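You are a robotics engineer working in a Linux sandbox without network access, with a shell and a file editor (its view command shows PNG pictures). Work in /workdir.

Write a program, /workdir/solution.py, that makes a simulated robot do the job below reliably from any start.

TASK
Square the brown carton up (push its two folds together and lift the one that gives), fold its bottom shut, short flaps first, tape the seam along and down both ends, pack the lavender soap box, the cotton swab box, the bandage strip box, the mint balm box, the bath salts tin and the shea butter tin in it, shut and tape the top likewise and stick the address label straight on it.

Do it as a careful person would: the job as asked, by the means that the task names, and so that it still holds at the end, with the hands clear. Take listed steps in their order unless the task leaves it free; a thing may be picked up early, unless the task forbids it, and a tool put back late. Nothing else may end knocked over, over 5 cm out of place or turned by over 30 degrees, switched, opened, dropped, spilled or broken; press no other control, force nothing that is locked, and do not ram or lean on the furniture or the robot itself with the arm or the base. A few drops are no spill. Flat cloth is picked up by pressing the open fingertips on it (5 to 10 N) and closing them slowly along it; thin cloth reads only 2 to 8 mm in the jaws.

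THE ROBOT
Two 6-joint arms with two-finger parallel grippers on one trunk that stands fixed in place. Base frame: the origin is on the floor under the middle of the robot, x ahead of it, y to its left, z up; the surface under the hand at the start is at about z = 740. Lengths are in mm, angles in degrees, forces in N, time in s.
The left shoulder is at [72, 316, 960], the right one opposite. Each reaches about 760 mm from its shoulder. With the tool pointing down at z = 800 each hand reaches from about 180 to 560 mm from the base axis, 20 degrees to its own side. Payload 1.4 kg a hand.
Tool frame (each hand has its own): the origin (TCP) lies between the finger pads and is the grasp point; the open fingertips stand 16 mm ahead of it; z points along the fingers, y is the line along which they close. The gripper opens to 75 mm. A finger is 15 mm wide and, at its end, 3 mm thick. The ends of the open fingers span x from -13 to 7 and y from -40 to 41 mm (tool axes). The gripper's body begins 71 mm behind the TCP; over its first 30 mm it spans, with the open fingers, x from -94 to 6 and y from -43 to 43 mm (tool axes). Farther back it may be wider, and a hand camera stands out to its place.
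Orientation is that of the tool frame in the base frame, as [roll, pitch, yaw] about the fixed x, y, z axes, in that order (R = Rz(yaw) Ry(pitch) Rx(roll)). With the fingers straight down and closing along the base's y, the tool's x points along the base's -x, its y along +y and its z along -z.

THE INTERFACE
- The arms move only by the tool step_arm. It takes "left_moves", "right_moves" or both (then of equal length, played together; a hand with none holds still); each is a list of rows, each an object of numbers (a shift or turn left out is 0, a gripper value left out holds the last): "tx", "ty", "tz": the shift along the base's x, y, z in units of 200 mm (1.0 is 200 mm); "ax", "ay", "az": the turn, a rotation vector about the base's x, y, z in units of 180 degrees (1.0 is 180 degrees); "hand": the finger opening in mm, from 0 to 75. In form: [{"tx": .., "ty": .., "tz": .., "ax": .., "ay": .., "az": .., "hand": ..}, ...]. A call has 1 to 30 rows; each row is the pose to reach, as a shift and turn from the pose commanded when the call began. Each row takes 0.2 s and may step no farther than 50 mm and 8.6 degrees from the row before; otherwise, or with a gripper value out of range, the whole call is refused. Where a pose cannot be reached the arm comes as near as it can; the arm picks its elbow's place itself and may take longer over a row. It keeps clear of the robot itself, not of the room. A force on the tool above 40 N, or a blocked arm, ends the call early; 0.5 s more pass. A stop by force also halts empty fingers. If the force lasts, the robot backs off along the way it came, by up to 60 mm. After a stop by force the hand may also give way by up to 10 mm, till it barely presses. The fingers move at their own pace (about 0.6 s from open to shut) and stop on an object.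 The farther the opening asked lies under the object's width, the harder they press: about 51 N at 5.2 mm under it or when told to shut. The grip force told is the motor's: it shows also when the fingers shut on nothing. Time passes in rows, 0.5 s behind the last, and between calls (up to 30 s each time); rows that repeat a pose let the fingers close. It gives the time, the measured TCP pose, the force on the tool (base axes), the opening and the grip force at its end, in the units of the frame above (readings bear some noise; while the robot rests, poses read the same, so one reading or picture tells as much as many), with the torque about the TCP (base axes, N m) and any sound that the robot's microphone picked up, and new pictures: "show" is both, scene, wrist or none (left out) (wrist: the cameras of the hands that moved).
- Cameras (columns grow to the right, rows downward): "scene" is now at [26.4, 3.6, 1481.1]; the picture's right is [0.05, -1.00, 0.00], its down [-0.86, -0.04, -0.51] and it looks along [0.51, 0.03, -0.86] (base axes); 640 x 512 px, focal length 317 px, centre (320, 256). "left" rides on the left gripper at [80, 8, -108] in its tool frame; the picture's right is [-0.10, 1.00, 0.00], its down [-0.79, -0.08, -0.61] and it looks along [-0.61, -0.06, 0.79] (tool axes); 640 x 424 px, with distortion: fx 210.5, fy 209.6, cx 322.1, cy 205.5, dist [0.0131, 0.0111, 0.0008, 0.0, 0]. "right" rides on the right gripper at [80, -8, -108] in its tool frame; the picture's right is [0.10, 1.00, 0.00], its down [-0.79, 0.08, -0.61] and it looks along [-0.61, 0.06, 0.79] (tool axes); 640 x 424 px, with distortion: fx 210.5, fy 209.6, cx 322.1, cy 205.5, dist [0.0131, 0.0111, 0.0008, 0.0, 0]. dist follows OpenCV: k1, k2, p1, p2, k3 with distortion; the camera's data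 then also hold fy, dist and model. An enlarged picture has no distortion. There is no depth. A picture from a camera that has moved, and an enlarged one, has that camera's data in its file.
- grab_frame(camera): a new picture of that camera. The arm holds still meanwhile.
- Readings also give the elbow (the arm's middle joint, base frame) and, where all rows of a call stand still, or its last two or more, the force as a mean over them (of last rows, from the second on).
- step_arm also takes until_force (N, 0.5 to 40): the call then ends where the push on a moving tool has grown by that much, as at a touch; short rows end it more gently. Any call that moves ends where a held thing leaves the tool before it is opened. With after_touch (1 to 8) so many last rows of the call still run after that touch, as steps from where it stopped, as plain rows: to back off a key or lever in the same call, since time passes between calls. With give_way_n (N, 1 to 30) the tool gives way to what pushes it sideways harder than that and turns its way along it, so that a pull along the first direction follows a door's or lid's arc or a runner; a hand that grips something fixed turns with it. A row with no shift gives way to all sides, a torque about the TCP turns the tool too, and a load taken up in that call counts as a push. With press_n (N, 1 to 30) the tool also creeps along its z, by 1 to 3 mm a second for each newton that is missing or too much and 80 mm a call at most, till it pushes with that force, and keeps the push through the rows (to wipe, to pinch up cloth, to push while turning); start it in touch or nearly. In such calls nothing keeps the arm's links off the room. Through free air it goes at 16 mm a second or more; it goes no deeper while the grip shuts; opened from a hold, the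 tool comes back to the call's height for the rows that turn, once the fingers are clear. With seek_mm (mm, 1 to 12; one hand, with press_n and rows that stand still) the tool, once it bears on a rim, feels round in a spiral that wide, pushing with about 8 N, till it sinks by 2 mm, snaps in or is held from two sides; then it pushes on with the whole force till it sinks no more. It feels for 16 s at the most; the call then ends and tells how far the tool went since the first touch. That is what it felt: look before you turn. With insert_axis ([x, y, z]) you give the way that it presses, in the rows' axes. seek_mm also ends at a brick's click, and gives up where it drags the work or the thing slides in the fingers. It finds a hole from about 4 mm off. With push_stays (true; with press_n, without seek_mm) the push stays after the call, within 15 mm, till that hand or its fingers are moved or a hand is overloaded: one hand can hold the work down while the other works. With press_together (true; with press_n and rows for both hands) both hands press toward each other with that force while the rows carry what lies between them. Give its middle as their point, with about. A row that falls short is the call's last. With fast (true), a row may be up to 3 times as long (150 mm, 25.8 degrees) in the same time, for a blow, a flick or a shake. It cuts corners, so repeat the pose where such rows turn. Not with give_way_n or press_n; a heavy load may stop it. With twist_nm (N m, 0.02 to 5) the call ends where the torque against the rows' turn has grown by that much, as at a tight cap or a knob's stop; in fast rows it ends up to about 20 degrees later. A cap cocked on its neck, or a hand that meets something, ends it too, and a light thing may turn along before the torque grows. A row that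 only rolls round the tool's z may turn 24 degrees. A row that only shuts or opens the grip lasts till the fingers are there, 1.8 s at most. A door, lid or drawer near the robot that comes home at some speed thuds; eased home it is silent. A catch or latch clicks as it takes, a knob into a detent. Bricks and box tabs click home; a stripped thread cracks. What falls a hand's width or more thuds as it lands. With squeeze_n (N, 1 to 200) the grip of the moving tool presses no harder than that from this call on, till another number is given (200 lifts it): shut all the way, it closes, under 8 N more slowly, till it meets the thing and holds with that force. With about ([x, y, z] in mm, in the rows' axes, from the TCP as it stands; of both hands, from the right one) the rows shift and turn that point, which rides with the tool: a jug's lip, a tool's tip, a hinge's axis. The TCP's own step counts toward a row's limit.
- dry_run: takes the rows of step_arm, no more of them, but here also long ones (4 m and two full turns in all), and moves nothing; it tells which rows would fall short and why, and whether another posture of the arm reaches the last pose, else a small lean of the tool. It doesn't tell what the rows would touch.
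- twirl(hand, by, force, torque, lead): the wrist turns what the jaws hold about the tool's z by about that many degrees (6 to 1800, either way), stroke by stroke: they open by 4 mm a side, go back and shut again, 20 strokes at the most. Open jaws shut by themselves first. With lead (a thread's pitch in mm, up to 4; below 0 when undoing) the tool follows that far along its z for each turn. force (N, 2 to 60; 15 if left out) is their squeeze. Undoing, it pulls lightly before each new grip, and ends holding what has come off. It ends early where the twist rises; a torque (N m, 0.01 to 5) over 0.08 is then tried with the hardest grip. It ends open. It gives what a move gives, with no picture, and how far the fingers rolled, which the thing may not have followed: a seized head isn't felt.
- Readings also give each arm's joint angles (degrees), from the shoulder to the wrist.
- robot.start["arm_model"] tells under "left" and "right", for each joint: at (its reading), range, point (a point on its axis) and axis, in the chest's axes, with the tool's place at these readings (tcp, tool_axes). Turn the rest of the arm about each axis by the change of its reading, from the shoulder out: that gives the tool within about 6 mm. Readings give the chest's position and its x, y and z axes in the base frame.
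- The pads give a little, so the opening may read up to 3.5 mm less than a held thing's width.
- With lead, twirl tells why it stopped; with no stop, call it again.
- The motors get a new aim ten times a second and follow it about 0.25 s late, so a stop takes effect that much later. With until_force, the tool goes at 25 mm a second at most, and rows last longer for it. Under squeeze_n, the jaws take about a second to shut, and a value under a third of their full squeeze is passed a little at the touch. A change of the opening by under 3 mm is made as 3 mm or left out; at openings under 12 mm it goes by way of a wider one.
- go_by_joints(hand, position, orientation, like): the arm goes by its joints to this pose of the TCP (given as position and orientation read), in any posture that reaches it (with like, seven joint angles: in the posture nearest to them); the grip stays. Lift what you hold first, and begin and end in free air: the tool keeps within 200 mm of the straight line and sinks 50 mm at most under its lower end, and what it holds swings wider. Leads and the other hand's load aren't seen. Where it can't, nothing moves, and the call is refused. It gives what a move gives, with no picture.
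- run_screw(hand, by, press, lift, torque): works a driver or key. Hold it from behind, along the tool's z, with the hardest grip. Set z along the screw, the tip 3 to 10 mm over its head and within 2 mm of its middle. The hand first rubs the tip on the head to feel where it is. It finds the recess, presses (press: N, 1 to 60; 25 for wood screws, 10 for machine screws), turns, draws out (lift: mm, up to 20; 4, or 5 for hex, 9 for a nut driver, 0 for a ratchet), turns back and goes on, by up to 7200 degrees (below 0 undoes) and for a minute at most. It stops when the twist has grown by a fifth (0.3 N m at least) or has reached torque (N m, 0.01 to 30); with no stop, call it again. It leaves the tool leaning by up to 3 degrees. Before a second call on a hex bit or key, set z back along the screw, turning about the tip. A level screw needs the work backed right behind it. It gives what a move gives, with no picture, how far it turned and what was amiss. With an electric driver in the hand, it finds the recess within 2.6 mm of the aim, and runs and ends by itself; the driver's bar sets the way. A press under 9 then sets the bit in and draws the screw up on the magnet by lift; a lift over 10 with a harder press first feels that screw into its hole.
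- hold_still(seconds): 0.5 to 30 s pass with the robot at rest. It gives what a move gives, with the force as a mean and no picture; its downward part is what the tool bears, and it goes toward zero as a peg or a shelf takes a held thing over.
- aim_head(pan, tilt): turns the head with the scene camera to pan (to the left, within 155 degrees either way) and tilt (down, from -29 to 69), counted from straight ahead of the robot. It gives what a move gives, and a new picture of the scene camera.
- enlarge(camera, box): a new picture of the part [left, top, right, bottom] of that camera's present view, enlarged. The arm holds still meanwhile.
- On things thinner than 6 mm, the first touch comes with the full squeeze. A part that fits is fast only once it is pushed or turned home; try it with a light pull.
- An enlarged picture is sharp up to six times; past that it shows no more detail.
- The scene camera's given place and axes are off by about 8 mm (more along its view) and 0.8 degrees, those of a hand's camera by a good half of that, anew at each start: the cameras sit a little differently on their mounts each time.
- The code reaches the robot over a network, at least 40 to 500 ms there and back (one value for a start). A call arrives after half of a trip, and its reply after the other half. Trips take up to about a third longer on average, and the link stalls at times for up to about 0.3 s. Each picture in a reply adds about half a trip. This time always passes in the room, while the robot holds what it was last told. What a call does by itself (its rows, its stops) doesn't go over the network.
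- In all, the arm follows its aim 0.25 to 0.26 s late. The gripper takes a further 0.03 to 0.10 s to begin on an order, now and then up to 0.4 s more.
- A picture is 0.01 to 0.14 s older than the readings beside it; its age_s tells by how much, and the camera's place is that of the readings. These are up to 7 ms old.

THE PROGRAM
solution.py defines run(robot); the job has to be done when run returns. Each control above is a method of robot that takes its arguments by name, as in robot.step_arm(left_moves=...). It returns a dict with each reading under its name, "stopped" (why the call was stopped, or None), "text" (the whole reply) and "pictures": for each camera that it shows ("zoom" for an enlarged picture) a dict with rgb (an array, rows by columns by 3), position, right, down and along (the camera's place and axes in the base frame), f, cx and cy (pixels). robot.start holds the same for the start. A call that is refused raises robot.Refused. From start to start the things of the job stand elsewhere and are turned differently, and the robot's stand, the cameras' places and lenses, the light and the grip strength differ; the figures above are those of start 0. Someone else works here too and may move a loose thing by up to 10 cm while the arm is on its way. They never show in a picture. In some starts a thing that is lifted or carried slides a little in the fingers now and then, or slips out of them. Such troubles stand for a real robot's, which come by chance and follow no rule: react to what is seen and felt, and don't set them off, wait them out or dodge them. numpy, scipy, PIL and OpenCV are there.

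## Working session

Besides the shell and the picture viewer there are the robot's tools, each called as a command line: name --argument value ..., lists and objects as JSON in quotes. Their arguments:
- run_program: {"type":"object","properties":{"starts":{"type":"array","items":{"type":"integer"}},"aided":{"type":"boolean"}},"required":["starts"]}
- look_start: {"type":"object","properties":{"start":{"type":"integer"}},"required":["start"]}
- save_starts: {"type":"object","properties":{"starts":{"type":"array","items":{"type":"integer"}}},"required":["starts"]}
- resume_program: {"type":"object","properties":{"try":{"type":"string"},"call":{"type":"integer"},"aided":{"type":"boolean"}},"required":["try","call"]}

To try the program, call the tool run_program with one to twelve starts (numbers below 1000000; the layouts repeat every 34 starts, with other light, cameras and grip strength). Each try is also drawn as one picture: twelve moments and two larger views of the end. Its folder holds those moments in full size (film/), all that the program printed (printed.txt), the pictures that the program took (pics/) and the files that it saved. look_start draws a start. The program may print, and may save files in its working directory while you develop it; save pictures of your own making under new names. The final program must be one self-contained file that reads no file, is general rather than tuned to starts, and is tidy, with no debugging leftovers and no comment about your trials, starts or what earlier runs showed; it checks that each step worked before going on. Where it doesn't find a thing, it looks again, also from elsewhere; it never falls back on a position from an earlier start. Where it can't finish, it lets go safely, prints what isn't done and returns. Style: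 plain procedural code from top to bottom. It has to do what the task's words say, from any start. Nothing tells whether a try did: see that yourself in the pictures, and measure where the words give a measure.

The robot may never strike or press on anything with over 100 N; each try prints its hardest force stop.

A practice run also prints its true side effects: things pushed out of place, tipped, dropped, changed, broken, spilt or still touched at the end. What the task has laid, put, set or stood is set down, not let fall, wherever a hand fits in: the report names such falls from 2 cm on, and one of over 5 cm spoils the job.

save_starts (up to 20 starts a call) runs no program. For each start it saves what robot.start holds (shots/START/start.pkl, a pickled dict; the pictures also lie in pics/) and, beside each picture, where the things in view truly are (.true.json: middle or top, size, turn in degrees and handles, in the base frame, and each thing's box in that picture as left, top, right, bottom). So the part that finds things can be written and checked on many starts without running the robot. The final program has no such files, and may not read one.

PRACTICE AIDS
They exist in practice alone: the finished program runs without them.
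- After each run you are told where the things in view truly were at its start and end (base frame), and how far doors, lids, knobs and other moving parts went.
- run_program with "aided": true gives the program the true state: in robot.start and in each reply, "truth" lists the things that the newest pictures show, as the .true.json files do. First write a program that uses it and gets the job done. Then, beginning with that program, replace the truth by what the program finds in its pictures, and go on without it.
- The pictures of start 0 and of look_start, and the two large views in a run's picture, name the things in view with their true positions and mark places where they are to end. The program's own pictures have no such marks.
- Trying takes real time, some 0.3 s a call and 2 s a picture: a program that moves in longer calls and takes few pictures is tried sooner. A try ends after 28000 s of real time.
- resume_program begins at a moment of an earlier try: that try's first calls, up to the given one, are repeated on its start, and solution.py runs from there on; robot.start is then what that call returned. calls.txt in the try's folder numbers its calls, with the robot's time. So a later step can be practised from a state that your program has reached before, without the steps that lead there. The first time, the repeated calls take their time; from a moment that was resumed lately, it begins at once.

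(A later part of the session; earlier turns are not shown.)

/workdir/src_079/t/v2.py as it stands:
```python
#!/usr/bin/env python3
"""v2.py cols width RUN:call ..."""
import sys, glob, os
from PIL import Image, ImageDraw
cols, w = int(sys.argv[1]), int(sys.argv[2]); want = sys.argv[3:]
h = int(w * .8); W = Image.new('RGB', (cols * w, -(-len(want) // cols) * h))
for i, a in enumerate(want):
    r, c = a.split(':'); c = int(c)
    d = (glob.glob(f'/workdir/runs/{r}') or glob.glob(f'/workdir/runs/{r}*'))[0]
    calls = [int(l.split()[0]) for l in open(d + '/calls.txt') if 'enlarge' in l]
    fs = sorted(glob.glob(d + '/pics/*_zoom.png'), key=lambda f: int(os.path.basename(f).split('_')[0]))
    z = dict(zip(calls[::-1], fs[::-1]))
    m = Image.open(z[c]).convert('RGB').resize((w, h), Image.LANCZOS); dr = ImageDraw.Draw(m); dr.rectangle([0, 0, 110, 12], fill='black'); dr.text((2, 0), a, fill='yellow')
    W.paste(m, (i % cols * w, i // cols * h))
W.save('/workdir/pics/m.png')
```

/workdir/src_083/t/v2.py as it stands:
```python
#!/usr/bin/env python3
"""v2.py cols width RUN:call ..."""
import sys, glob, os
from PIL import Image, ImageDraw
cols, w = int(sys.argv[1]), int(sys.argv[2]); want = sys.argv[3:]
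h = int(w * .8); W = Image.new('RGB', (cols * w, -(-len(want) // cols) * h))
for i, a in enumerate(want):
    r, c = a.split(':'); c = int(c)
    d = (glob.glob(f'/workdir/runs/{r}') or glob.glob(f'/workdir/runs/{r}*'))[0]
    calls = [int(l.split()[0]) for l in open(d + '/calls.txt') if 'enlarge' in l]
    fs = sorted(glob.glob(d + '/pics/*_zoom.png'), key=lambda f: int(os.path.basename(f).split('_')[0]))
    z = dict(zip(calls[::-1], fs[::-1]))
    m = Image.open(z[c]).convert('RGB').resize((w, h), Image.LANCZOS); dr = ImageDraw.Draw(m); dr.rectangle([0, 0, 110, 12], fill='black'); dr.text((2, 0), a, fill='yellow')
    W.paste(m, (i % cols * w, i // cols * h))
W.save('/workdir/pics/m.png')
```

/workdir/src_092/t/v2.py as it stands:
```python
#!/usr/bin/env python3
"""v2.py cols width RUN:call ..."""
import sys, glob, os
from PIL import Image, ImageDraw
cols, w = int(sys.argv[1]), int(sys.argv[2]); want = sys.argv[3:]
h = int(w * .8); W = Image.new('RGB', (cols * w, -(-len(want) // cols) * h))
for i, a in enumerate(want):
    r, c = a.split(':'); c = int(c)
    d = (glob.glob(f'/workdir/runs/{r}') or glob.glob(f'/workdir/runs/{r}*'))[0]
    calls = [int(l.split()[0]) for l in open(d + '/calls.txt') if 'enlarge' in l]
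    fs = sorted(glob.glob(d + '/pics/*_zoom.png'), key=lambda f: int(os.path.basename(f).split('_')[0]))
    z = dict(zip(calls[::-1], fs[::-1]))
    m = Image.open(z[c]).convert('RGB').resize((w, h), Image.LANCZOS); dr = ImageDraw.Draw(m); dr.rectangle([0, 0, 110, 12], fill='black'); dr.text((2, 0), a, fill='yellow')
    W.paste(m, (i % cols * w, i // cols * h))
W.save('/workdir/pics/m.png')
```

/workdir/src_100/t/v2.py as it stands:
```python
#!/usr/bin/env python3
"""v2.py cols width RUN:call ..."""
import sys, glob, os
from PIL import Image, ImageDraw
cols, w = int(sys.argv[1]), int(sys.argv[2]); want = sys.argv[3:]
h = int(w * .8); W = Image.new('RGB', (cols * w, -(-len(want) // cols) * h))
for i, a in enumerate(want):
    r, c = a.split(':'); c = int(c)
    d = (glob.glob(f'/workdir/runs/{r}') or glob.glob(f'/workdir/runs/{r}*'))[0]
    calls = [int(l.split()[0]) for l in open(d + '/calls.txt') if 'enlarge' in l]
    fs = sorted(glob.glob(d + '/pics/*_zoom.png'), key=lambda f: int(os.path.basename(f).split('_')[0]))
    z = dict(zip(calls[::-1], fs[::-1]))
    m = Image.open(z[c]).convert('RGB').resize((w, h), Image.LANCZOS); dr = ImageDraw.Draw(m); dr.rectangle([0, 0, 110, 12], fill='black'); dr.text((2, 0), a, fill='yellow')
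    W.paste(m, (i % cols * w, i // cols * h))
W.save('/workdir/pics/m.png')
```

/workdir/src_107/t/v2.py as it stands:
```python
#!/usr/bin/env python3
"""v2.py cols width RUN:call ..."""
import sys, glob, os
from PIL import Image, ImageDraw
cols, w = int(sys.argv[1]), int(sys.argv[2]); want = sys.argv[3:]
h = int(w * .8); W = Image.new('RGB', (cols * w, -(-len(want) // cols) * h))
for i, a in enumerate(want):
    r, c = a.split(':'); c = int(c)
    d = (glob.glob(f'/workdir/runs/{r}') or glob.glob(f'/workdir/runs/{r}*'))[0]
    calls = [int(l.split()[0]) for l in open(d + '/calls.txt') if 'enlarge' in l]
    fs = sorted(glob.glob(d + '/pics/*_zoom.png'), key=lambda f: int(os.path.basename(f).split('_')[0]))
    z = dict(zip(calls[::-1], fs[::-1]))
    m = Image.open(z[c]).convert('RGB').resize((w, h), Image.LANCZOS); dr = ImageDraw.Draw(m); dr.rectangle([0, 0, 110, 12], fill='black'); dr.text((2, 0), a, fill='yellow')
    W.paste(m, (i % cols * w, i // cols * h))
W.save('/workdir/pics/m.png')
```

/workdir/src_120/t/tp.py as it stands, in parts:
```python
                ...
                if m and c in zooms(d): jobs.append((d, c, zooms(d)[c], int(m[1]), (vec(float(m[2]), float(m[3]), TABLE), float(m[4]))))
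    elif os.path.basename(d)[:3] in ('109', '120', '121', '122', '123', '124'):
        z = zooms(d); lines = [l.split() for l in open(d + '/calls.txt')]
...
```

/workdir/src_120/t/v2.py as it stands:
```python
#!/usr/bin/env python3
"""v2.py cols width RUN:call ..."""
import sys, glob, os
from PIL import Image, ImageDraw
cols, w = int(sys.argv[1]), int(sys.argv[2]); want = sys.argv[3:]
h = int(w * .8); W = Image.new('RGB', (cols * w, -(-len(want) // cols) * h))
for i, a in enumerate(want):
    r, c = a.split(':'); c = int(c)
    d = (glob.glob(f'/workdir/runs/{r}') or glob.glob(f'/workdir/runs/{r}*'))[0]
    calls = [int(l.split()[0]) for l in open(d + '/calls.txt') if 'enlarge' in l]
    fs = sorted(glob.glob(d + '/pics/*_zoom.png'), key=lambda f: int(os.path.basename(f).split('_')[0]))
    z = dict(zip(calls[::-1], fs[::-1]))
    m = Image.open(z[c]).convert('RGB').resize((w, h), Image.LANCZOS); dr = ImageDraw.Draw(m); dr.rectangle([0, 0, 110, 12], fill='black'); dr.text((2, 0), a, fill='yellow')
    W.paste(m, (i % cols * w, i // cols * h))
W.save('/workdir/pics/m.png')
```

run_program --starts '[5011,5012,5013,5014,5015,5016,5017,5018,5019,5020]'

```text
start 5011: the program ran to its end; ended at 1281 s after 525 calls; force stops 0; side effects: none; picture: runs/125_start5011/film.png
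truly, at the start (base frame, mm): brown carton middle [370.0, -15.0, 742.0], turned -90.0 degrees; lavender soap box middle [489.0, 405.0, 763.0], turned -47.0 degrees; brown carton inside top [328.0, -15.0, 818.0], turned -90.0 degrees; cotton swab box middle [564.0, 325.0, 764.0], turned -47.0 degrees; bandage strip box middle [426.0, 348.0, 762.0], turned -47.0 degrees; mint balm box middle [501.0, 267.0, 766.0], turned -47.0 degrees; bath salts tin middle [368.0, 293.0, 773.0], turned -47.0 degrees; shea butter tin middle [443.0, 212.0, 766.0], turned -47.0 degrees; address label middle [430.0, -498.0, 824.0], turned -90.0 degrees; brown carton front bottom flap middle [284.0, -15.0, 742.0], turned to 0.0 degrees (shut 90.0, open 0.0); brown carton left bottom flap middle [288.0, 20.0, 748.0], turned to 0.0 degrees (shut 90.0, open 0.0); brown carton back bottom flap middle [284.0, -165.0, 751.0], turned to 0.0 degrees (shut 90.0, open 0.0); brown carton left wall middle [371.0, 20.0, 748.0], turned to 2.0 degrees (shut 90.0, open 0.0); brown carton back wall middle [370.0, -165.0, 751.0], turned to 178.0 degrees (shut 90.0, open 0.0); brown carton left top flap middle [453.0, 20.0, 748.0], turned to 0.0 degrees (shut 90.0, open 0.0); brown carton front top flap middle [457.0, -15.0, 742.0], turned to 0.0 degrees (shut 90.0, open 0.0)
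truly, at the end (base frame, mm): brown carton middle [491.0, -61.0, 790.0], turned -121.0 degrees; lavender soap box middle [428.0, -102.0, 761.0], turned -122.0 degrees; brown carton inside top [425.0, -22.0, 748.0], turned -121.0 degrees; cotton swab box middle [495.0, 11.0, 762.0], turned 61.0 degrees; bandage strip box middle [375.0, -74.0, 760.0], turned -121.0 degrees; mint balm box middle [445.0, 44.0, 764.0], turned 61.0 degrees; bath salts tin middle [464.0, -51.0, 767.0], turned -172.0 degrees; shea butter tin middle [407.0, -16.0, 761.0], turned -168.0 degrees; address label middle [399.0, -2.0, 840.0], turned -31.0 degrees; label feeder middle [456.0, -498.0, 786.0], turned -90.0 degrees; packing work board middle [405.0, -435.0, 744.0], turned -90.0 degrees; red tape gun middle [401.0, -369.0, 778.0], turned -1.0 degrees; toiletries work board middle [460.0, 304.0, 744.0], turned -47.0 degrees
truly, parts that move: brown carton front bottom flap turns from 90 (shut) to 0 (open) degrees: 0 at the start, -0.2 to 90.3 on the way, 90 at the end; brown carton left bottom flap turns from 90 (shut) to 0 (open) degrees: 0 at the start, 0 to 112.1 on the way, 89.7 at the end; brown carton back bottom flap turns from 90 (shut) to 0 (open) degrees: 0 at the start, -10.7 to 90.3 on the way, 90 at the end; brown carton left wall turns from 90 (shut) to 0 (open) degrees: 2 at the start, 2 to 135 on the way, 87.6 at the end; brown carton back wall turns from 90 (shut) to 0 (open) degrees: 178 at the start, 45 to 178 on the way, 92.4 at the end; brown carton left top flap turns from 90 (shut) to 0 (open) degrees: 0 at the start, 0 to 106.8 on the way, 89.9 at the end; brown carton front top flap turns from 90 (shut) to 0 (open) degrees: 0 at the start, -10.2 to 90.3 on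 the way, 90.2 at the end; brown carton back top flap turns from 90 (shut) to 0 (open) degrees: 0 at the start, -1.3 to 90.3 on the way, 90.2 at the end

start 5012: the program ran to its end; ended at 1280 s after 586 calls; force stops 0; side effects: none; picture: runs/125_start5012/film.png
truly, at the start (base frame, mm): brown carton middle [517.0, 58.0, 742.0], turned -66.0 degrees; lavender soap box middle [537.0, 267.0, 763.0], turned 169.0 degrees; brown carton inside top [479.0, 41.0, 818.0], turned -66.0 degrees; cotton swab box middle [429.0, 288.0, 764.0], turned 169.0 degrees; bandage strip box middle [554.0, 350.0, 762.0], turned 169.0 degrees; mint balm box middle [446.0, 372.0, 766.0], turned 169.0 degrees; bath salts tin middle [569.0, 428.0, 773.0], turned 169.0 degrees; shea butter tin middle [462.0, 450.0, 766.0], turned 169.0 degrees; address label middle [565.0, -434.0, 824.0], turned -88.0 degrees; brown carton left bottom flap middle [428.0, 56.0, 748.0], turned to 0.0 degrees (shut 90.0, open 0.0); brown carton front bottom flap middle [438.0, 23.0, 742.0], turned to 0.0 degrees (shut 90.0, open 0.0); brown carton back bottom flap middle [499.0, -114.0, 751.0], turned to 0.0 degrees (shut 90.0, open 0.0); toiletries work board middle [501.0, 366.0, 744.0], turned 169.0 degrees; brown carton left wall middle [503.0, 90.0, 748.0], turned to 2.0 degrees (shut 90.0, open 0.0); brown carton back wall middle [578.0, -79.0, 751.0], turned to 178.0 degrees (shut 90.0, open 0.0); brown carton left top flap middle [578.0, 123.0, 748.0], turned to 0.0 degrees (shut 90.0, open 0.0)
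truly, at the end (base frame, mm): brown carton middle [538.0, -60.0, 790.0], turned -119.0 degrees; lavender soap box middle [476.0, -107.0, 761.0], turned 63.0 degrees; brown carton inside top [471.0, -23.0, 748.0], turned -119.0 degrees; cotton swab box middle [540.0, 13.0, 762.0], turned -118.0 degrees; bandage strip box middle [418.0, -83.0, 760.0], turned 62.0 degrees; mint balm box middle [488.0, 48.0, 764.0], turned -118.0 degrees; shea butter tin middle [451.0, -21.0, 761.0], turned 54.0 degrees; address label middle [441.0, -8.0, 840.0], turned -28.0 degrees; toiletries work board middle [501.0, 366.0, 744.0], turned 169.0 degrees
truly, parts that move: brown carton left bottom flap turns from 90 (shut) to 0 (open) degrees: 0 at the start, 0 to 110.7 on the way, 89.7 at the end; brown carton front bottom flap turns from 90 (shut) to 0 (open) degrees: 0 at the start, -1.2 to 90.3 on the way, 90 at the end; brown carton back bottom flap turns from 90 (shut) to 0 (open) degrees: 0 at the start, -10.5 to 90.3 on the way, 90 at the end; brown carton left wall turns from 90 (shut) to 0 (open) degrees: 2 at the start, 2 to 135 on the way, 87.5 at the end; brown carton back wall turns from 90 (shut) to 0 (open) degrees: 178 at the start, 45 to 178 on the way, 92.5 at the end; brown carton left top flap turns from 90 (shut) to 0 (open) degrees: 0 at the start, -0.8 to 107 on the way, 89.9 at the end; brown carton front top flap turns from 90 (shut) to 0 (open) degrees: 0 at the start, -10.5 to 90.3 on the way, 90.2 at the end; brown carton back top flap turns from 90 (shut) to 0 (open) degrees: 0 at the start, -1.3 to 90.3 on the way, 90.3 at the end
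Mishap: stopped in row 4 (right hand): the held thing left the tool; the commanded pose is now the measured one.
Mishap: stopped in row 6 (right hand): the held thing left the tool; the commanded pose is now the measured one.
Mishap: stopped in row 7 (left hand): the held thing left the tool; the commanded pose is now the measured one.
Mishap: the bath salts tin has been moved.
Mishap: the shea butter tin has been moved.

start 5013: the program ran to its end; ended at 1151 s after 525 calls; force stops 0; side effects: none; picture: runs/125_start5013/film.png
truly, at the start (base frame, mm): brown carton middle [376.0, 0.0, 742.0], turned -77.0 degrees; lavender soap box middle [419.0, 401.0, 763.0], turned 15.0 degrees; brown carton inside top [335.0, -9.0, 818.0], turned -77.0 degrees; cotton swab box middle [525.0, 430.0, 764.0], turned 15.0 degrees; bandage strip box middle [441.0, 319.0, 762.0], turned 15.0 degrees; mint balm box middle [547.0, 348.0, 766.0], turned 15.0 degrees; bath salts tin middle [462.0, 242.0, 773.0], turned 15.0 degrees; shea butter tin middle [568.0, 271.0, 766.0], turned 15.0 degrees; address label middle [418.0, -492.0, 824.0], turned -87.0 degrees; brown carton left bottom flap middle [287.0, 16.0, 748.0], turned to 0.0 degrees (shut 90.0, open 0.0); brown carton front bottom flap middle [291.0, -19.0, 742.0], turned to 0.0 degrees (shut 90.0, open 0.0); brown carton left wall middle [368.0, 34.0, 748.0], turned to 2.0 degrees (shut 90.0, open 0.0); brown carton back bottom flap middle [325.0, -165.0, 751.0], turned to 0.0 degrees (shut 90.0, open 0.0); brown carton back wall middle [409.0, -146.0, 751.0], turned to 178.0 degrees (shut 90.0, open 0.0); brown carton left top flap middle [448.0, 53.0, 748.0], turned to 0.0 degrees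 (shut 90.0, open 0.0); brown carton front top flap middle [460.0, 19.0, 742.0], turned to 0.0 degrees (shut 90.0, open 0.0)
truly, at the end (base frame, mm): brown carton middle [478.0, -59.0, 790.0], turned -121.0 degrees; lavender soap box middle [412.0, -103.0, 761.0], turned -119.0 degrees; brown carton inside top [412.0, -20.0, 748.0], turned -121.0 degrees; cotton swab box middle [483.0, 17.0, 762.0], turned 62.0 degrees; bandage strip box middle [358.0, -74.0, 760.0], turned -121.0 degrees; mint balm box middle [431.0, 47.0, 764.0], turned 60.0 degrees; bath salts tin middle [451.0, -48.0, 767.0], turned -107.0 degrees; address label middle [386.0, 3.0, 840.0], turned -30.0 degrees; label feeder middle [444.0, -491.0, 786.0], turned -87.0 degrees; packing work board middle [390.0, -431.0, 744.0], turned -87.0 degrees; red tape gun middle [382.0, -366.0, 778.0], turned 2.0 degrees; toiletries work board middle [496.0, 329.0, 744.0], turned 15.0 degrees
truly, parts that move: brown carton left bottom flap turns from 90 (shut) to 0 (open) degrees: 0 at the start, 0 to 112.1 on the way, 89.7 at the end; brown carton front bottom flap turns from 90 (shut) to 0 (open) degrees: 0 at the start, -1.2 to 90.3 on the way, 90 at the end; brown carton left wall turns from 90 (shut) to 0 (open) degrees: 2 at the start, 2 to 135 on the way, 87.6 at the end; brown carton back bottom flap turns from 90 (shut) to 0 (open) degrees: 0 at the start, -10.7 to 90.3 on the way, 90 at the end; brown carton back wall turns from 90 (shut) to 0 (open) degrees: 178 at the start, 45 to 178 on the way, 92.4 at the end; brown carton left top flap turns from 90 (shut) to 0 (open) degrees: 0 at the start, 0 to 107.9 on the way, 90 at the end; brown carton front top flap turns from 90 (shut) to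 0 (open) degrees: 0 at the start, -10 to 90.3 on the way, 90.2 at the end; brown carton back top flap turns from 90 (shut) to 0 (open) degrees: 0 at the start, -1 to 90.3 on the way, 90.3 at the end

start 5014: the program ran to its end; ended at 1200 s after 556 calls; force stops 0; side effects: none; picture: runs/125_start5014/film.png
truly, at the start (base frame, mm): brown carton middle [495.0, 135.0, 742.0], turned -78.0 degrees; lavender soap box middle [505.0, 339.0, 763.0], turned 93.0 degrees; brown carton inside top [454.0, 126.0, 818.0], turned -78.0 degrees; cotton swab box middle [499.0, 449.0, 764.0], turned 93.0 degrees; bandage strip box middle [590.0, 344.0, 762.0], turned 93.0 degrees; mint balm box middle [584.0, 454.0, 766.0], turned 93.0 degrees; bath salts tin middle [670.0, 348.0, 773.0], turned 93.0 degrees; shea butter tin middle [664.0, 458.0, 766.0], turned 93.0 degrees; address label middle [512.0, -378.0, 824.0], turned -91.0 degrees; brown carton back bottom flap middle [441.0, -30.0, 751.0], turned to 0.0 degrees (shut 90.0, open 0.0); brown carton front bottom flap middle [411.0, 117.0, 742.0], turned to 0.0 degrees (shut 90.0, open 0.0); brown carton left bottom flap middle [407.0, 152.0, 748.0], turned to 0.0 degrees (shut 90.0, open 0.0); brown carton back wall middle [525.0, -12.0, 751.0], turned to 178.0 degrees (shut 90.0, open 0.0); brown carton left wall middle [488.0, 169.0, 748.0], turned to 2.0 degrees (shut 90.0, open 0.0); red tape gun middle [487.0, -251.0, 778.0], turned -1.0 degrees; brown carton back top flap middle [610.0, 5.0, 751.0], turned to 0.0 degrees (shut 90.0, open 0.0)
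truly, at the end (base frame, mm): brown carton middle [534.0, -62.0, 790.0], turned -121.0 degrees; lavender soap box middle [470.0, -107.0, 761.0], turned -121.0 degrees; brown carton inside top [469.0, -23.0, 748.0], turned -121.0 degrees; cotton swab box middle [539.0, 9.0, 762.0], turned 60.0 degrees; bandage strip box middle [416.0, -82.0, 760.0], turned -120.0 degrees; mint balm box middle [485.0, 46.0, 764.0], turned 60.0 degrees; bath salts tin middle [510.0, -53.0, 767.0], turned -88.0 degrees; shea butter tin middle [448.0, -22.0, 761.0], turned -46.0 degrees; address label middle [439.0, -3.0, 840.0], turned -30.0 degrees; label feeder middle [538.0, -379.0, 786.0], turned -91.0 degrees; packing work board middle [488.0, -315.0, 744.0], turned -91.0 degrees
truly, parts that move: brown carton back bottom flap turns from 90 (shut) to 0 (open) degrees: 0 at the start, -9.7 to 90.3 on the way, 90 at the end; brown carton front bottom flap turns from 90 (shut) to 0 (open) degrees: 0 at the start, -0.7 to 90.3 on the way, 90 at the end; brown carton left bottom flap turns from 90 (shut) to 0 (open) degrees: 0 at the start, 0 to 112.1 on the way, 89.7 at the end; brown carton back wall turns from 90 (shut) to 0 (open) degrees: 178 at the start, 45 to 178 on the way, 92.5 at the end; brown carton left wall turns from 90 (shut) to 0 (open) degrees: 2 at the start, 2 to 135 on the way, 87.5 at the end; brown carton back top flap turns from 90 (shut) to 0 (open) degrees: 0 at the start, -1.1 to 90.3 on the way, 90.2 at the end; brown carton left top flap turns from 90 (shut) to 0 (open) degrees: 0 at the start, -0.1 to 108 on the way, 89.9 at the end; brown carton front top flap turns from 90 (shut) to 0 (open) degrees: 0 at the start, -10.4 to 90.3 on the way, 90.2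 at the end
Mishap: stopped in row 7 (left hand): the held thing left the tool; the commanded pose is now the measured one.

start 5015: the program ran to its end; ended at 1216 s after 522 calls; force stops 0; side effects: none; picture: runs/125_start5015/film.png
truly, at the start (base frame, mm): lavender soap box middle [358.0, 386.0, 763.0], turned 96.0 degrees; brown carton inside top [401.0, 137.0, 818.0], turned -104.0 degrees; cotton swab box middle [346.0, 495.0, 764.0], turned 96.0 degrees; bandage strip box middle [443.0, 395.0, 762.0], turned 96.0 degrees; mint balm box middle [431.0, 504.0, 766.0], turned 96.0 degrees; bath salts tin middle [522.0, 403.0, 773.0], turned 96.0 degrees; shea butter tin middle [510.0, 512.0, 766.0], turned 96.0 degrees; address label middle [464.0, -390.0, 824.0], turned -88.0 degrees; brown carton back bottom flap middle [321.0, 3.0, 751.0], turned to 0.0 degrees (shut 90.0, open 0.0); brown carton back wall middle [404.0, -18.0, 751.0], turned to 178.0 degrees (shut 90.0, open 0.0); brown carton front bottom flap middle [358.0, 148.0, 742.0], turned to 0.0 degrees (shut 90.0, open 0.0); brown carton left bottom flap middle [370.0, 181.0, 748.0], turned to 0.0 degrees (shut 90.0, open 0.0); brown carton back top flap middle [488.0, -40.0, 751.0], turned to 0.0 degrees (shut 90.0, open 0.0); brown carton left wall middle [450.0, 161.0, 748.0], turned to 2.0 degrees (shut 90.0, open 0.0); toiletries work board middle [442.0, 450.0, 744.0], turned 96.0 degrees; brown carton front top flap middle [525.0, 105.0, 742.0], turned to 0.0 degrees (shut 90.0, open 0.0)
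truly, at the end (base frame, mm): brown carton middle [523.0, -61.0, 790.0], turned -120.0 degrees; lavender soap box middle [457.0, -107.0, 761.0], turned -116.0 degrees; brown carton inside top [456.0, -23.0, 748.0], turned -120.0 degrees; cotton swab box middle [526.0, 13.0, 762.0], turned 64.0 degrees; bandage strip box middle [406.0, -78.0, 760.0], turned -119.0 degrees; mint balm box middle [475.0, 44.0, 764.0], turned 60.0 degrees; bath salts tin middle [496.0, -49.0, 767.0], turned -86.0 degrees; shea butter tin middle [440.0, -15.0, 760.0], turned -144.0 degrees; address label middle [429.0, -5.0, 840.0], turned -29.0 degrees; toiletries work board middle [442.0, 450.0, 744.0], turned 96.0 degrees; label feeder middle [490.0, -389.0, 786.0], turned -88.0 degrees; packing work board middle [437.0, -328.0, 744.0], turned -88.0 degrees; red tape gun middle [431.0, -264.0, 778.0], turned 1.0 degrees
truly, parts that move: brown carton back bottom flap turns from 90 (shut) to 0 (open) degrees: 0 at the start, -10.6 to 90.3 on the way, 90 at the end; brown carton back wall turns from 90 (shut) to 0 (open) degrees: 178 at the start, 45 to 178 on the way, 92.4 at the end; brown carton front bottom flap turns from 90 (shut) to 0 (open) degrees: 0 at the start, -0.8 to 90.3 on the way, 90 at the end; brown carton left bottom flap turns from 90 (shut) to 0 (open) degrees: 0 at the start, 0 to 112.9 on the way, 89.7 at the end; brown carton back top flap turns from 90 (shut) to 0 (open) degrees: 0 at the start, -1.6 to 90.3 on the way, 90.2 at the end; brown carton left wall turns from 90 (shut) to 0 (open) degrees: 2 at the start, 2 to 135 on the way, 87.6 at the end; brown carton front top flap turns from 90 (shut) to 0 (open) degrees: 0 at the start, -10.7 to 90.3 on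 the way, 90.2 at the end; brown carton left top flap turns from 90 (shut) to 0 (open) degrees: 0 at the start, 0 to 108.7 on the way, 89.9 at the end

start 5016: the program ran to its end; ended at 1195 s after 539 calls; force stops 0; side effects: none; picture: runs/125_start5016/film.png
truly, at the start (base frame, mm): brown carton middle [408.0, 16.0, 742.0], turned -90.0 degrees; lavender soap box middle [524.0, 419.0, 763.0], turned -74.0 degrees; brown carton inside top [366.0, 16.0, 818.0], turned -90.0 degrees; cotton swab box middle [554.0, 314.0, 764.0], turned -74.0 degrees; bandage strip box middle [442.0, 395.0, 762.0], turned -74.0 degrees; mint balm box middle [473.0, 290.0, 766.0], turned -74.0 degrees; bath salts tin middle [365.0, 373.0, 773.0], turned -74.0 degrees; shea butter tin middle [396.0, 267.0, 766.0], turned -74.0 degrees; address label middle [466.0, -442.0, 824.0], turned -88.0 degrees; brown carton back bottom flap middle [321.0, -134.0, 751.0], turned to 0.0 degrees (shut 90.0, open 0.0); brown carton front bottom flap middle [321.0, 16.0, 742.0], turned to 0.0 degrees (shut 90.0, open 0.0); brown carton left bottom flap middle [325.0, 51.0, 748.0], turned to 0.0 degrees (shut 90.0, open 0.0); brown carton back wall middle [407.0, -134.0, 751.0], turned to 178.0 degrees (shut 90.0, open 0.0); brown carton left wall middle [408.0, 51.0, 748.0], turned to 2.0 degrees (shut 90.0, open 0.0); toiletries work board middle [453.0, 341.0, 744.0], turned -74.0 degrees; brown carton back top flap middle [494.0, -134.0, 751.0], turned to 0.0 degrees (shut 90.0, open 0.0)
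truly, at the end (base frame, mm): brown carton middle [523.0, -59.0, 790.0], turned -120.0 degrees; lavender soap box middle [458.0, -105.0, 761.0], turned 60.0 degrees; brown carton inside top [457.0, -20.0, 748.0], turned -120.0 degrees; cotton swab box middle [527.0, 13.0, 762.0], turned 60.0 degrees; bandage strip box middle [409.0, -73.0, 760.0], turned -120.0 degrees; mint balm box middle [471.0, 43.0, 764.0], turned 60.0 degrees; bath salts tin middle [497.0, -46.0, 767.0], turned 160.0 degrees; shea butter tin middle [439.0, -16.0, 761.0], turned 161.0 degrees; address label middle [429.0, -4.0, 840.0], turned -30.0 degrees; label feeder middle [492.0, -441.0, 786.0], turned -88.0 degrees; packing work board middle [438.0, -380.0, 744.0], turned -88.0 degrees; red tape gun middle [432.0, -316.0, 778.0], turned 1.0 degrees; toiletries work board middle [453.0, 341.0, 744.0], turned -74.0 degrees
truly, parts that move: brown carton back bottom flap turns from 90 (shut) to 0 (open) degrees: 0 at the start, -10.3 to 90.3 on the way, 90 at the end; brown carton front bottom flap turns from 90 (shut) to 0 (open) degrees: 0 at the start, -0.7 to 90.3 on the way, 90 at the end; brown carton left bottom flap turns from 90 (shut) to 0 (open) degrees: 0 at the start, 0 to 110.5 on the way, 89.7 at the end; brown carton back wall turns from 90 (shut) to 0 (open) degrees: 178 at the start, 45 to 178 on the way, 92.5 at the end; brown carton left wall turns from 90 (shut) to 0 (open) degrees: 2 at the start, 2 to 135 on the way, 87.5 at the end; brown carton back top flap turns from 90 (shut) to 0 (open) degrees: 0 at the start, -1.3 to 90.3 on the way, 90.3 at the end; brown carton left top flap turns from 90 (shut) to 0 (open) degrees: 0 at the start, -0.2 to 109 on the way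, 89.9 at the end; brown carton front top flap turns from 90 (shut) to 0 (open) degrees: 0 at the start, -9.9 to 90.3 on the way, 90.2 at the end
Mishap: the bandage strip box has been moved.
Mishap: stopped in row 5 (left hand): the held thing left the tool; the commanded pose is now the measured one.

start 5017: the program ran to its end; ended at 1304 s after 531 calls; force stops 0; side effects: none; picture: runs/125_start5017/film.png
truly, at the start (base frame, mm): brown carton middle [401.0, -7.0, 742.0], turned -97.0 degrees; lavender soap box middle [529.0, 397.0, 763.0], turned -59.0 degrees; brown carton inside top [359.0, -2.0, 818.0], turned -97.0 degrees; cotton swab box middle [586.0, 303.0, 764.0], turned -59.0 degrees; bandage strip box middle [456.0, 353.0, 762.0], turned -59.0 degrees; mint balm box middle [513.0, 259.0, 766.0], turned -59.0 degrees; bath salts tin middle [388.0, 312.0, 773.0], turned -59.0 degrees; shea butter tin middle [445.0, 218.0, 766.0], turned -59.0 degrees; address label middle [411.0, -474.0, 824.0], turned -93.0 degrees; brown carton back bottom flap middle [298.0, -146.0, 751.0], turned to 0.0 degrees (shut 90.0, open 0.0); brown carton front bottom flap middle [315.0, 3.0, 742.0], turned to 0.0 degrees (shut 90.0, open 0.0); brown carton left bottom flap middle [323.0, 37.0, 748.0], turned to 0.0 degrees (shut 90.0, open 0.0); toiletries work board middle [480.0, 304.0, 744.0], turned -59.0 degrees; brown carton back wall middle [384.0, -156.0, 751.0], turned to 178.0 degrees (shut 90.0, open 0.0); brown carton left wall middle [405.0, 28.0, 748.0], turned to 2.0 degrees (shut 90.0, open 0.0); brown carton back top flap middle [469.0, -166.0, 751.0], turned to 0.0 degrees (shut 90.0, open 0.0)
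truly, at the end (base frame, mm): brown carton middle [470.0, -63.0, 790.0], turned -123.0 degrees; lavender soap box middle [406.0, -99.0, 761.0], turned -123.0 degrees; brown carton inside top [405.0, -21.0, 748.0], turned -123.0 degrees; cotton swab box middle [475.0, 8.0, 762.0], turned 60.0 degrees; bandage strip box middle [355.0, -71.0, 760.0], turned -122.0 degrees; mint balm box middle [425.0, 43.0, 764.0], turned 58.0 degrees; bath salts tin middle [444.0, -50.0, 767.0], turned -179.0 degrees; shea butter tin middle [387.0, -16.0, 761.0], turned 178.0 degrees; address label middle [380.0, -6.0, 840.0], turned -30.0 degrees; label feeder middle [437.0, -475.0, 786.0], turned -93.0 degrees; packing work board middle [390.0, -409.0, 744.0], turned -93.0 degrees; red tape gun middle [391.0, -343.0, 778.0], turned -4.0 degrees; toiletries work board middle [480.0, 304.0, 744.0], turned -59.0 degrees
truly, parts that move: brown carton back bottom flap turns from 90 (shut) to 0 (open) degrees: 0 at the start, -10.7 to 90.3 on the way, 90 at the end; brown carton front bottom flap turns from 90 (shut) to 0 (open) degrees: 0 at the start, -1.1 to 90.3 on the way, 90 at the end; brown carton left bottom flap turns from 90 (shut) to 0 (open) degrees: 0 at the start, 0 to 110.5 on the way, 89.7 at the end; brown carton back wall turns from 90 (shut) to 0 (open) degrees: 178 at the start, 45 to 178 on the way, 92.4 at the end; brown carton left wall turns from 90 (shut) to 0 (open) degrees: 2 at the start, 2 to 135 on the way, 87.6 at the end; brown carton back top flap turns from 90 (shut) to 0 (open) degrees: 0 at the start, -1.2 to 90.3 on the way, 90.2 at the end; brown carton left top flap turns from 90 (shut) to 0 (open) degrees: 0 at the start, -0.1 to 108.4 on the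 way, 89.9 at the end; brown carton front top flap turns from 90 (shut) to 0 (open) degrees: 0 at the start, -10.5 to 90.3 on the way, 90.2 at the end

start 5018: the program ran to its end; ended at 1266 s after 516 calls; force stops 0; side effects: none; picture: runs/125_start5018/film.png
truly, at the start (base frame, mm): brown carton middle [410.0, 165.0, 742.0], turned -82.0 degrees; lavender soap box middle [407.0, 557.0, 763.0], turned 15.0 degrees; brown carton inside top [369.0, 159.0, 818.0], turned -82.0 degrees; cotton swab box middle [513.0, 585.0, 764.0], turned 15.0 degrees; bandage strip box middle [428.0, 475.0, 762.0], turned 15.0 degrees; mint balm box middle [535.0, 503.0, 766.0], turned 15.0 degrees; bath salts tin middle [449.0, 398.0, 773.0], turned 15.0 degrees; shea butter tin middle [555.0, 426.0, 766.0], turned 15.0 degrees; address label middle [515.0, -350.0, 824.0], turned -89.0 degrees; brown carton back bottom flap middle [345.0, 5.0, 751.0], turned to 0.0 degrees (shut 90.0, open 0.0); brown carton front bottom flap middle [325.0, 154.0, 742.0], turned to 0.0 degrees (shut 90.0, open 0.0); brown carton back wall middle [430.0, 16.0, 751.0], turned to 178.0 degrees (shut 90.0, open 0.0); brown carton left bottom flap middle [324.0, 189.0, 748.0], turned to 0.0 degrees (shut 90.0, open 0.0); brown carton left wall middle [406.0, 200.0, 748.0], turned to 2.0 degrees (shut 90.0, open 0.0); brown carton back top flap middle [516.0, 28.0, 751.0], turned to 0.0 degrees (shut 90.0, open 0.0); brown carton front top flap middle [496.0, 176.0, 742.0], turned to 0.0 degrees (shut 90.0, open 0.0)
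truly, at the end (base frame, mm): brown carton middle [534.0, -38.0, 790.0], turned -120.0 degrees; lavender soap box middle [470.0, -84.0, 761.0], turned -120.0 degrees; brown carton inside top [467.0, 0.0, 748.0], turned -120.0 degrees; cotton swab box middle [534.0, 33.0, 762.0], turned 61.0 degrees; bandage strip box middle [416.0, -55.0, 760.0], turned -120.0 degrees; mint balm box middle [483.0, 67.0, 764.0], turned 60.0 degrees; bath salts tin middle [506.0, -28.0, 767.0], turned -107.0 degrees; shea butter tin middle [453.0, 6.0, 761.0], turned 143.0 degrees; address label middle [438.0, 10.0, 840.0], turned -30.0 degrees; toiletries work board middle [483.0, 484.0, 744.0], turned 15.0 degrees
truly, parts that move: brown carton back bottom flap turns from 90 (shut) to 0 (open) degrees: 0 at the start, -11.1 to 90.3 on the way, 90 at the end; brown carton front bottom flap turns from 90 (shut) to 0 (open) degrees: 0 at the start, -1.4 to 90.3 on the way, 90 at the end; brown carton back wall turns from 90 (shut) to 0 (open) degrees: 178 at the start, 45 to 178 on the way, 92.4 at the end; brown carton left bottom flap turns from 90 (shut) to 0 (open) degrees: 0 at the start, 0 to 112.6 on the way, 89.7 at the end; brown carton left wall turns from 90 (shut) to 0 (open) degrees: 2 at the start, 2 to 135 on the way, 87.6 at the end; brown carton back top flap turns from 90 (shut) to 0 (open) degrees: 0 at the start, -0.3 to 90.3 on the way, 90.3 at the end; brown carton front top flap turns from 90 (shut) to 0 (open) degrees: 0 at the start, -11.2 to 90.3 on the way, 90.2 at the end; brown carton left top flap turns from 90 (shut) to 0 (open) degrees: 0 at the start, 0 to 110 on the way, 89.9 at the end

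start 5019: the program ran to its end; ended at 1669 s after 795 calls; force stops 1, the hardest at 42 N; side effects: none; picture: runs/125_start5019/film.png
truly, at the start (base frame, mm): lavender soap box middle [581.0, 439.0, 763.0], turned -121.0 degrees; brown carton inside top [406.0, 147.0, 819.0], turned -97.0 degrees; cotton swab box middle [524.0, 345.0, 764.0], turned -121.0 degrees; bandage strip box middle [508.0, 483.0, 762.0], turned -121.0 degrees; mint balm box middle [451.0, 389.0, 766.0], turned -121.0 degrees; bath salts tin middle [439.0, 525.0, 773.0], turned -121.0 degrees; shea butter tin middle [383.0, 430.0, 766.0], turned -121.0 degrees; address label middle [515.0, -330.0, 824.0], turned -86.0 degrees; brown carton back bottom flap middle [344.0, 4.0, 751.0], turned to 0.0 degrees (shut 90.0, open 0.0); brown carton right bottom flap middle [343.0, -32.0, 744.0], turned to -0.0 degrees (shut 90.0, open 0.0); brown carton back wall middle [429.0, -7.0, 751.0], turned to 178.0 degrees (shut 90.0, open 0.0); brown carton front bottom flap middle [362.0, 152.0, 742.0], turned to -0.0 degrees (shut 90.0, open 0.0); brown carton left bottom flap middle [370.0, 187.0, 748.0], turned to 0.0 degrees (shut 90.0, open 0.0); brown carton left wall middle [452.0, 177.0, 748.0], turned to 2.0 degrees (shut 90.0, open 0.0); brown carton back top flap middle [515.0, -18.0, 751.0], turned to 0.0 degrees (shut 90.0, open 0.0); brown carton front top flap middle [533.0, 131.0, 742.0], turned to -0.0 degrees (shut 90.0, open 0.0)
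truly, at the end (base frame, mm): brown carton middle [516.0, 80.0, 790.0], turned -34.0 degrees; lavender soap box middle [555.0, 13.0, 761.0], turned 148.0 degrees; brown carton inside top [472.0, 17.0, 748.0], turned -34.0 degrees; bandage strip box middle [525.0, -43.0, 760.0], turned 146.0 degrees; mint balm box middle [405.0, 39.0, 764.0], turned -33.0 degrees; bath salts tin middle [503.0, 55.0, 767.0], turned -159.0 degrees; shea butter tin middle [464.0, -2.0, 761.0], turned -157.0 degrees; address label middle [515.0, -331.0, 824.0], turned -86.0 degrees; red tape gun middle [382.0, -280.0, 778.0], turned -79.0 degrees; toiletries work board middle [475.0, 439.0, 744.0], turned -121.0 degrees
truly, parts that move: brown carton back bottom flap turns from 90 (shut) to 0 (open) degrees: 0 at the start, -10.3 to 90.3 on the way, 90 at the end; brown carton right bottom flap turns from 90 (shut) to 0 (open) degrees: -0 at the start, -0 to 115.9 on the way, 89.7 at the end; brown carton back wall turns from 90 (shut) to 0 (open) degrees: 178 at the start, 45 to 178 on the way, 92.5 at the end; brown carton front bottom flap turns from 90 (shut) to 0 (open) degrees: -0 at the start, -1.2 to 90.3 on the way, 90 at the end; brown carton left bottom flap turns from 90 (shut) to 0 (open) degrees: 0 at the start, 0 to 111.9 on the way, 89.7 at the end; brown carton left wall turns from 90 (shut) to 0 (open) degrees: 2 at the start, 2 to 135 on the way, 87.5 at the end; brown carton back top flap turns from 90 (shut) to 0 (open) degrees: 0 at the start, -1.3 to 90.3 on the way, 90.3 at the end; brown carton front top flap turns from 90 (shut) to 0 (open) degrees: -0 at the start, -10.6 to 90.3 on the way, 90.3 at the end
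Mishap: the fingertips have missed the folds.
Mishap: the bandage strip box has been moved.
Mishap: stopped in row 6 (left hand): the force on the tool passed its limit at 42 N (the readings are from after the stop); the commanded pose is now the measured one.
Stopped at taping the top: the tape does not hold. Not done: taping the top, putting the tape gun back, sticking the label on.

start 5020: the program ran to its end; ended at 1351 s after 525 calls; force stops 0; side effects: none; picture: runs/125_start5020/film.png
truly, at the start (base frame, mm): brown carton middle [387.0, 159.0, 742.0], turned -98.0 degrees; lavender soap box middle [392.0, 369.0, 763.0], turned 105.0 degrees; brown carton inside top [345.0, 165.0, 818.0], turned -98.0 degrees; cotton swab box middle [363.0, 475.0, 764.0], turned 105.0 degrees; bandage strip box middle [474.0, 391.0, 762.0], turned 105.0 degrees; mint balm box middle [445.0, 497.0, 766.0], turned 105.0 degrees; bath salts tin middle [551.0, 412.0, 773.0], turned 105.0 degrees; shea butter tin middle [523.0, 518.0, 766.0], turned 105.0 degrees; address label middle [414.0, -377.0, 824.0], turned -89.0 degrees; brown carton back bottom flap middle [281.0, 23.0, 751.0], turned to 0.0 degrees (shut 90.0, open 0.0); brown carton right bottom flap middle [280.0, -13.0, 744.0], turned to -0.0 degrees (shut 90.0, open 0.0); brown carton back wall middle [366.0, 11.0, 751.0], turned to 178.0 degrees (shut 90.0, open 0.0); brown carton back top flap middle [452.0, -1.0, 751.0], turned to 0.0 degrees (shut 90.0, open 0.0); brown carton front bottom flap middle [301.0, 171.0, 742.0], turned to 0.0 degrees (shut 90.0, open 0.0); brown carton left bottom flap middle [310.0, 205.0, 748.0], turned to 0.0 degrees (shut 90.0, open 0.0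); brown carton left wall middle [392.0, 194.0, 748.0], turned to 2.0 degrees (shut 90.0, open 0.0)
truly, at the end (base frame, mm): brown carton middle [473.0, -60.0, 790.0], turned -121.0 degrees; lavender soap box middle [410.0, -105.0, 761.0], turned -121.0 degrees; brown carton inside top [407.0, -21.0, 748.0], turned -121.0 degrees; cotton swab box middle [477.0, 16.0, 762.0], turned 60.0 degrees; bandage strip box middle [355.0, -76.0, 760.0], turned -121.0 degrees; mint balm box middle [425.0, 49.0, 764.0], turned 61.0 degrees; bath salts tin middle [448.0, -45.0, 767.0], turned -131.0 degrees; shea butter tin middle [394.0, -6.0, 761.0], turned 66.0 degrees; address label middle [386.0, 1.0, 840.0], turned -30.0 degrees; label feeder middle [441.0, -376.0, 786.0], turned -89.0 degrees; packing work board middle [389.0, -314.0, 744.0], turned -89.0 degrees; toiletries work board middle [464.0, 445.0, 744.0], turned 105.0 degrees; red tape gun middle [385.0, -251.0, 778.0], turned -1.0 degrees
truly, parts that move: brown carton back bottom flap turns from 90 (shut) to 0 (open) degrees: 0 at the start, -10.8 to 90.3 on the way, 90 at the end; brown carton right bottom flap turns from 90 (shut) to 0 (open) degrees: -0 at the start, -0 to 115.7 on the way, 89.7 at the end; brown carton back wall turns from 90 (shut) to 0 (open) degrees: 178 at the start, 45 to 178 on the way, 92.4 at the end; brown carton back top flap turns from 90 (shut) to 0 (open) degrees: 0 at the start, -1.7 to 90.3 on the way, 90.3 at the end; brown carton front bottom flap turns from 90 (shut) to 0 (open) degrees: 0 at the start, 0 to 90.3 on the way, 90 at the end; brown carton left bottom flap turns from 90 (shut) to 0 (open) degrees: 0 at the start, 0 to 111 on the way, 89.7 at the end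; brown carton left wall turns from 90 (shut) to 0 (open) degrees: 2 at the start, 2 to 135 on the way, 87.6 at the end; brown carton left top flap turns from 90 (shut) to 0 (open) degrees: 0 at the start, 0 to 107.1 on the way, 90 at the end
```

```bash
cd /workdir; awk '/enlarge|grab/ && $1>395 {printf "%s%s ", $1, ($4=="grab_frame"?"g":"")}' runs/125_start5019/calls.txt; echo; sed -i "s/('109', '120', '121', '122', '123', '124')/('109', '120', '125', '126', '127', '128', '129')/" src/t/tp.py src/t/tp3.py; python3 src/t/tp3.py
```

```text
421 427 428 430 433g 435g 442g 490 491 492 494 497g 499g 506g 554 555 556 558 561g 563g 585 586 587 589 606 608 611g 613g 620g 666 667 668 670 673g 675g 682g 728 729 730 732 735g 737g 744g 789 790 
143 [(0.04, '125_start5020', 225), (0.04, '109_start2021', 227), (0.04, '109_start2016', 228), (0.05, '107_start158', 247), (0.05, '106_start153', 248), (0.57, '120_start5001', 540), (0.71, '086_start21', 458), (0.72, '100_start147', 510), (0.83, '107_start161', 247)] 0.032049159161509
```

```bash
cd /workdir; python3 src/t/v2.py 3 620 125_start5019:491 125_start5019:555 125_start5019:586 125_start5019:667 125_start5019:729 125_start5019:790
```

```text
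(no output)
```

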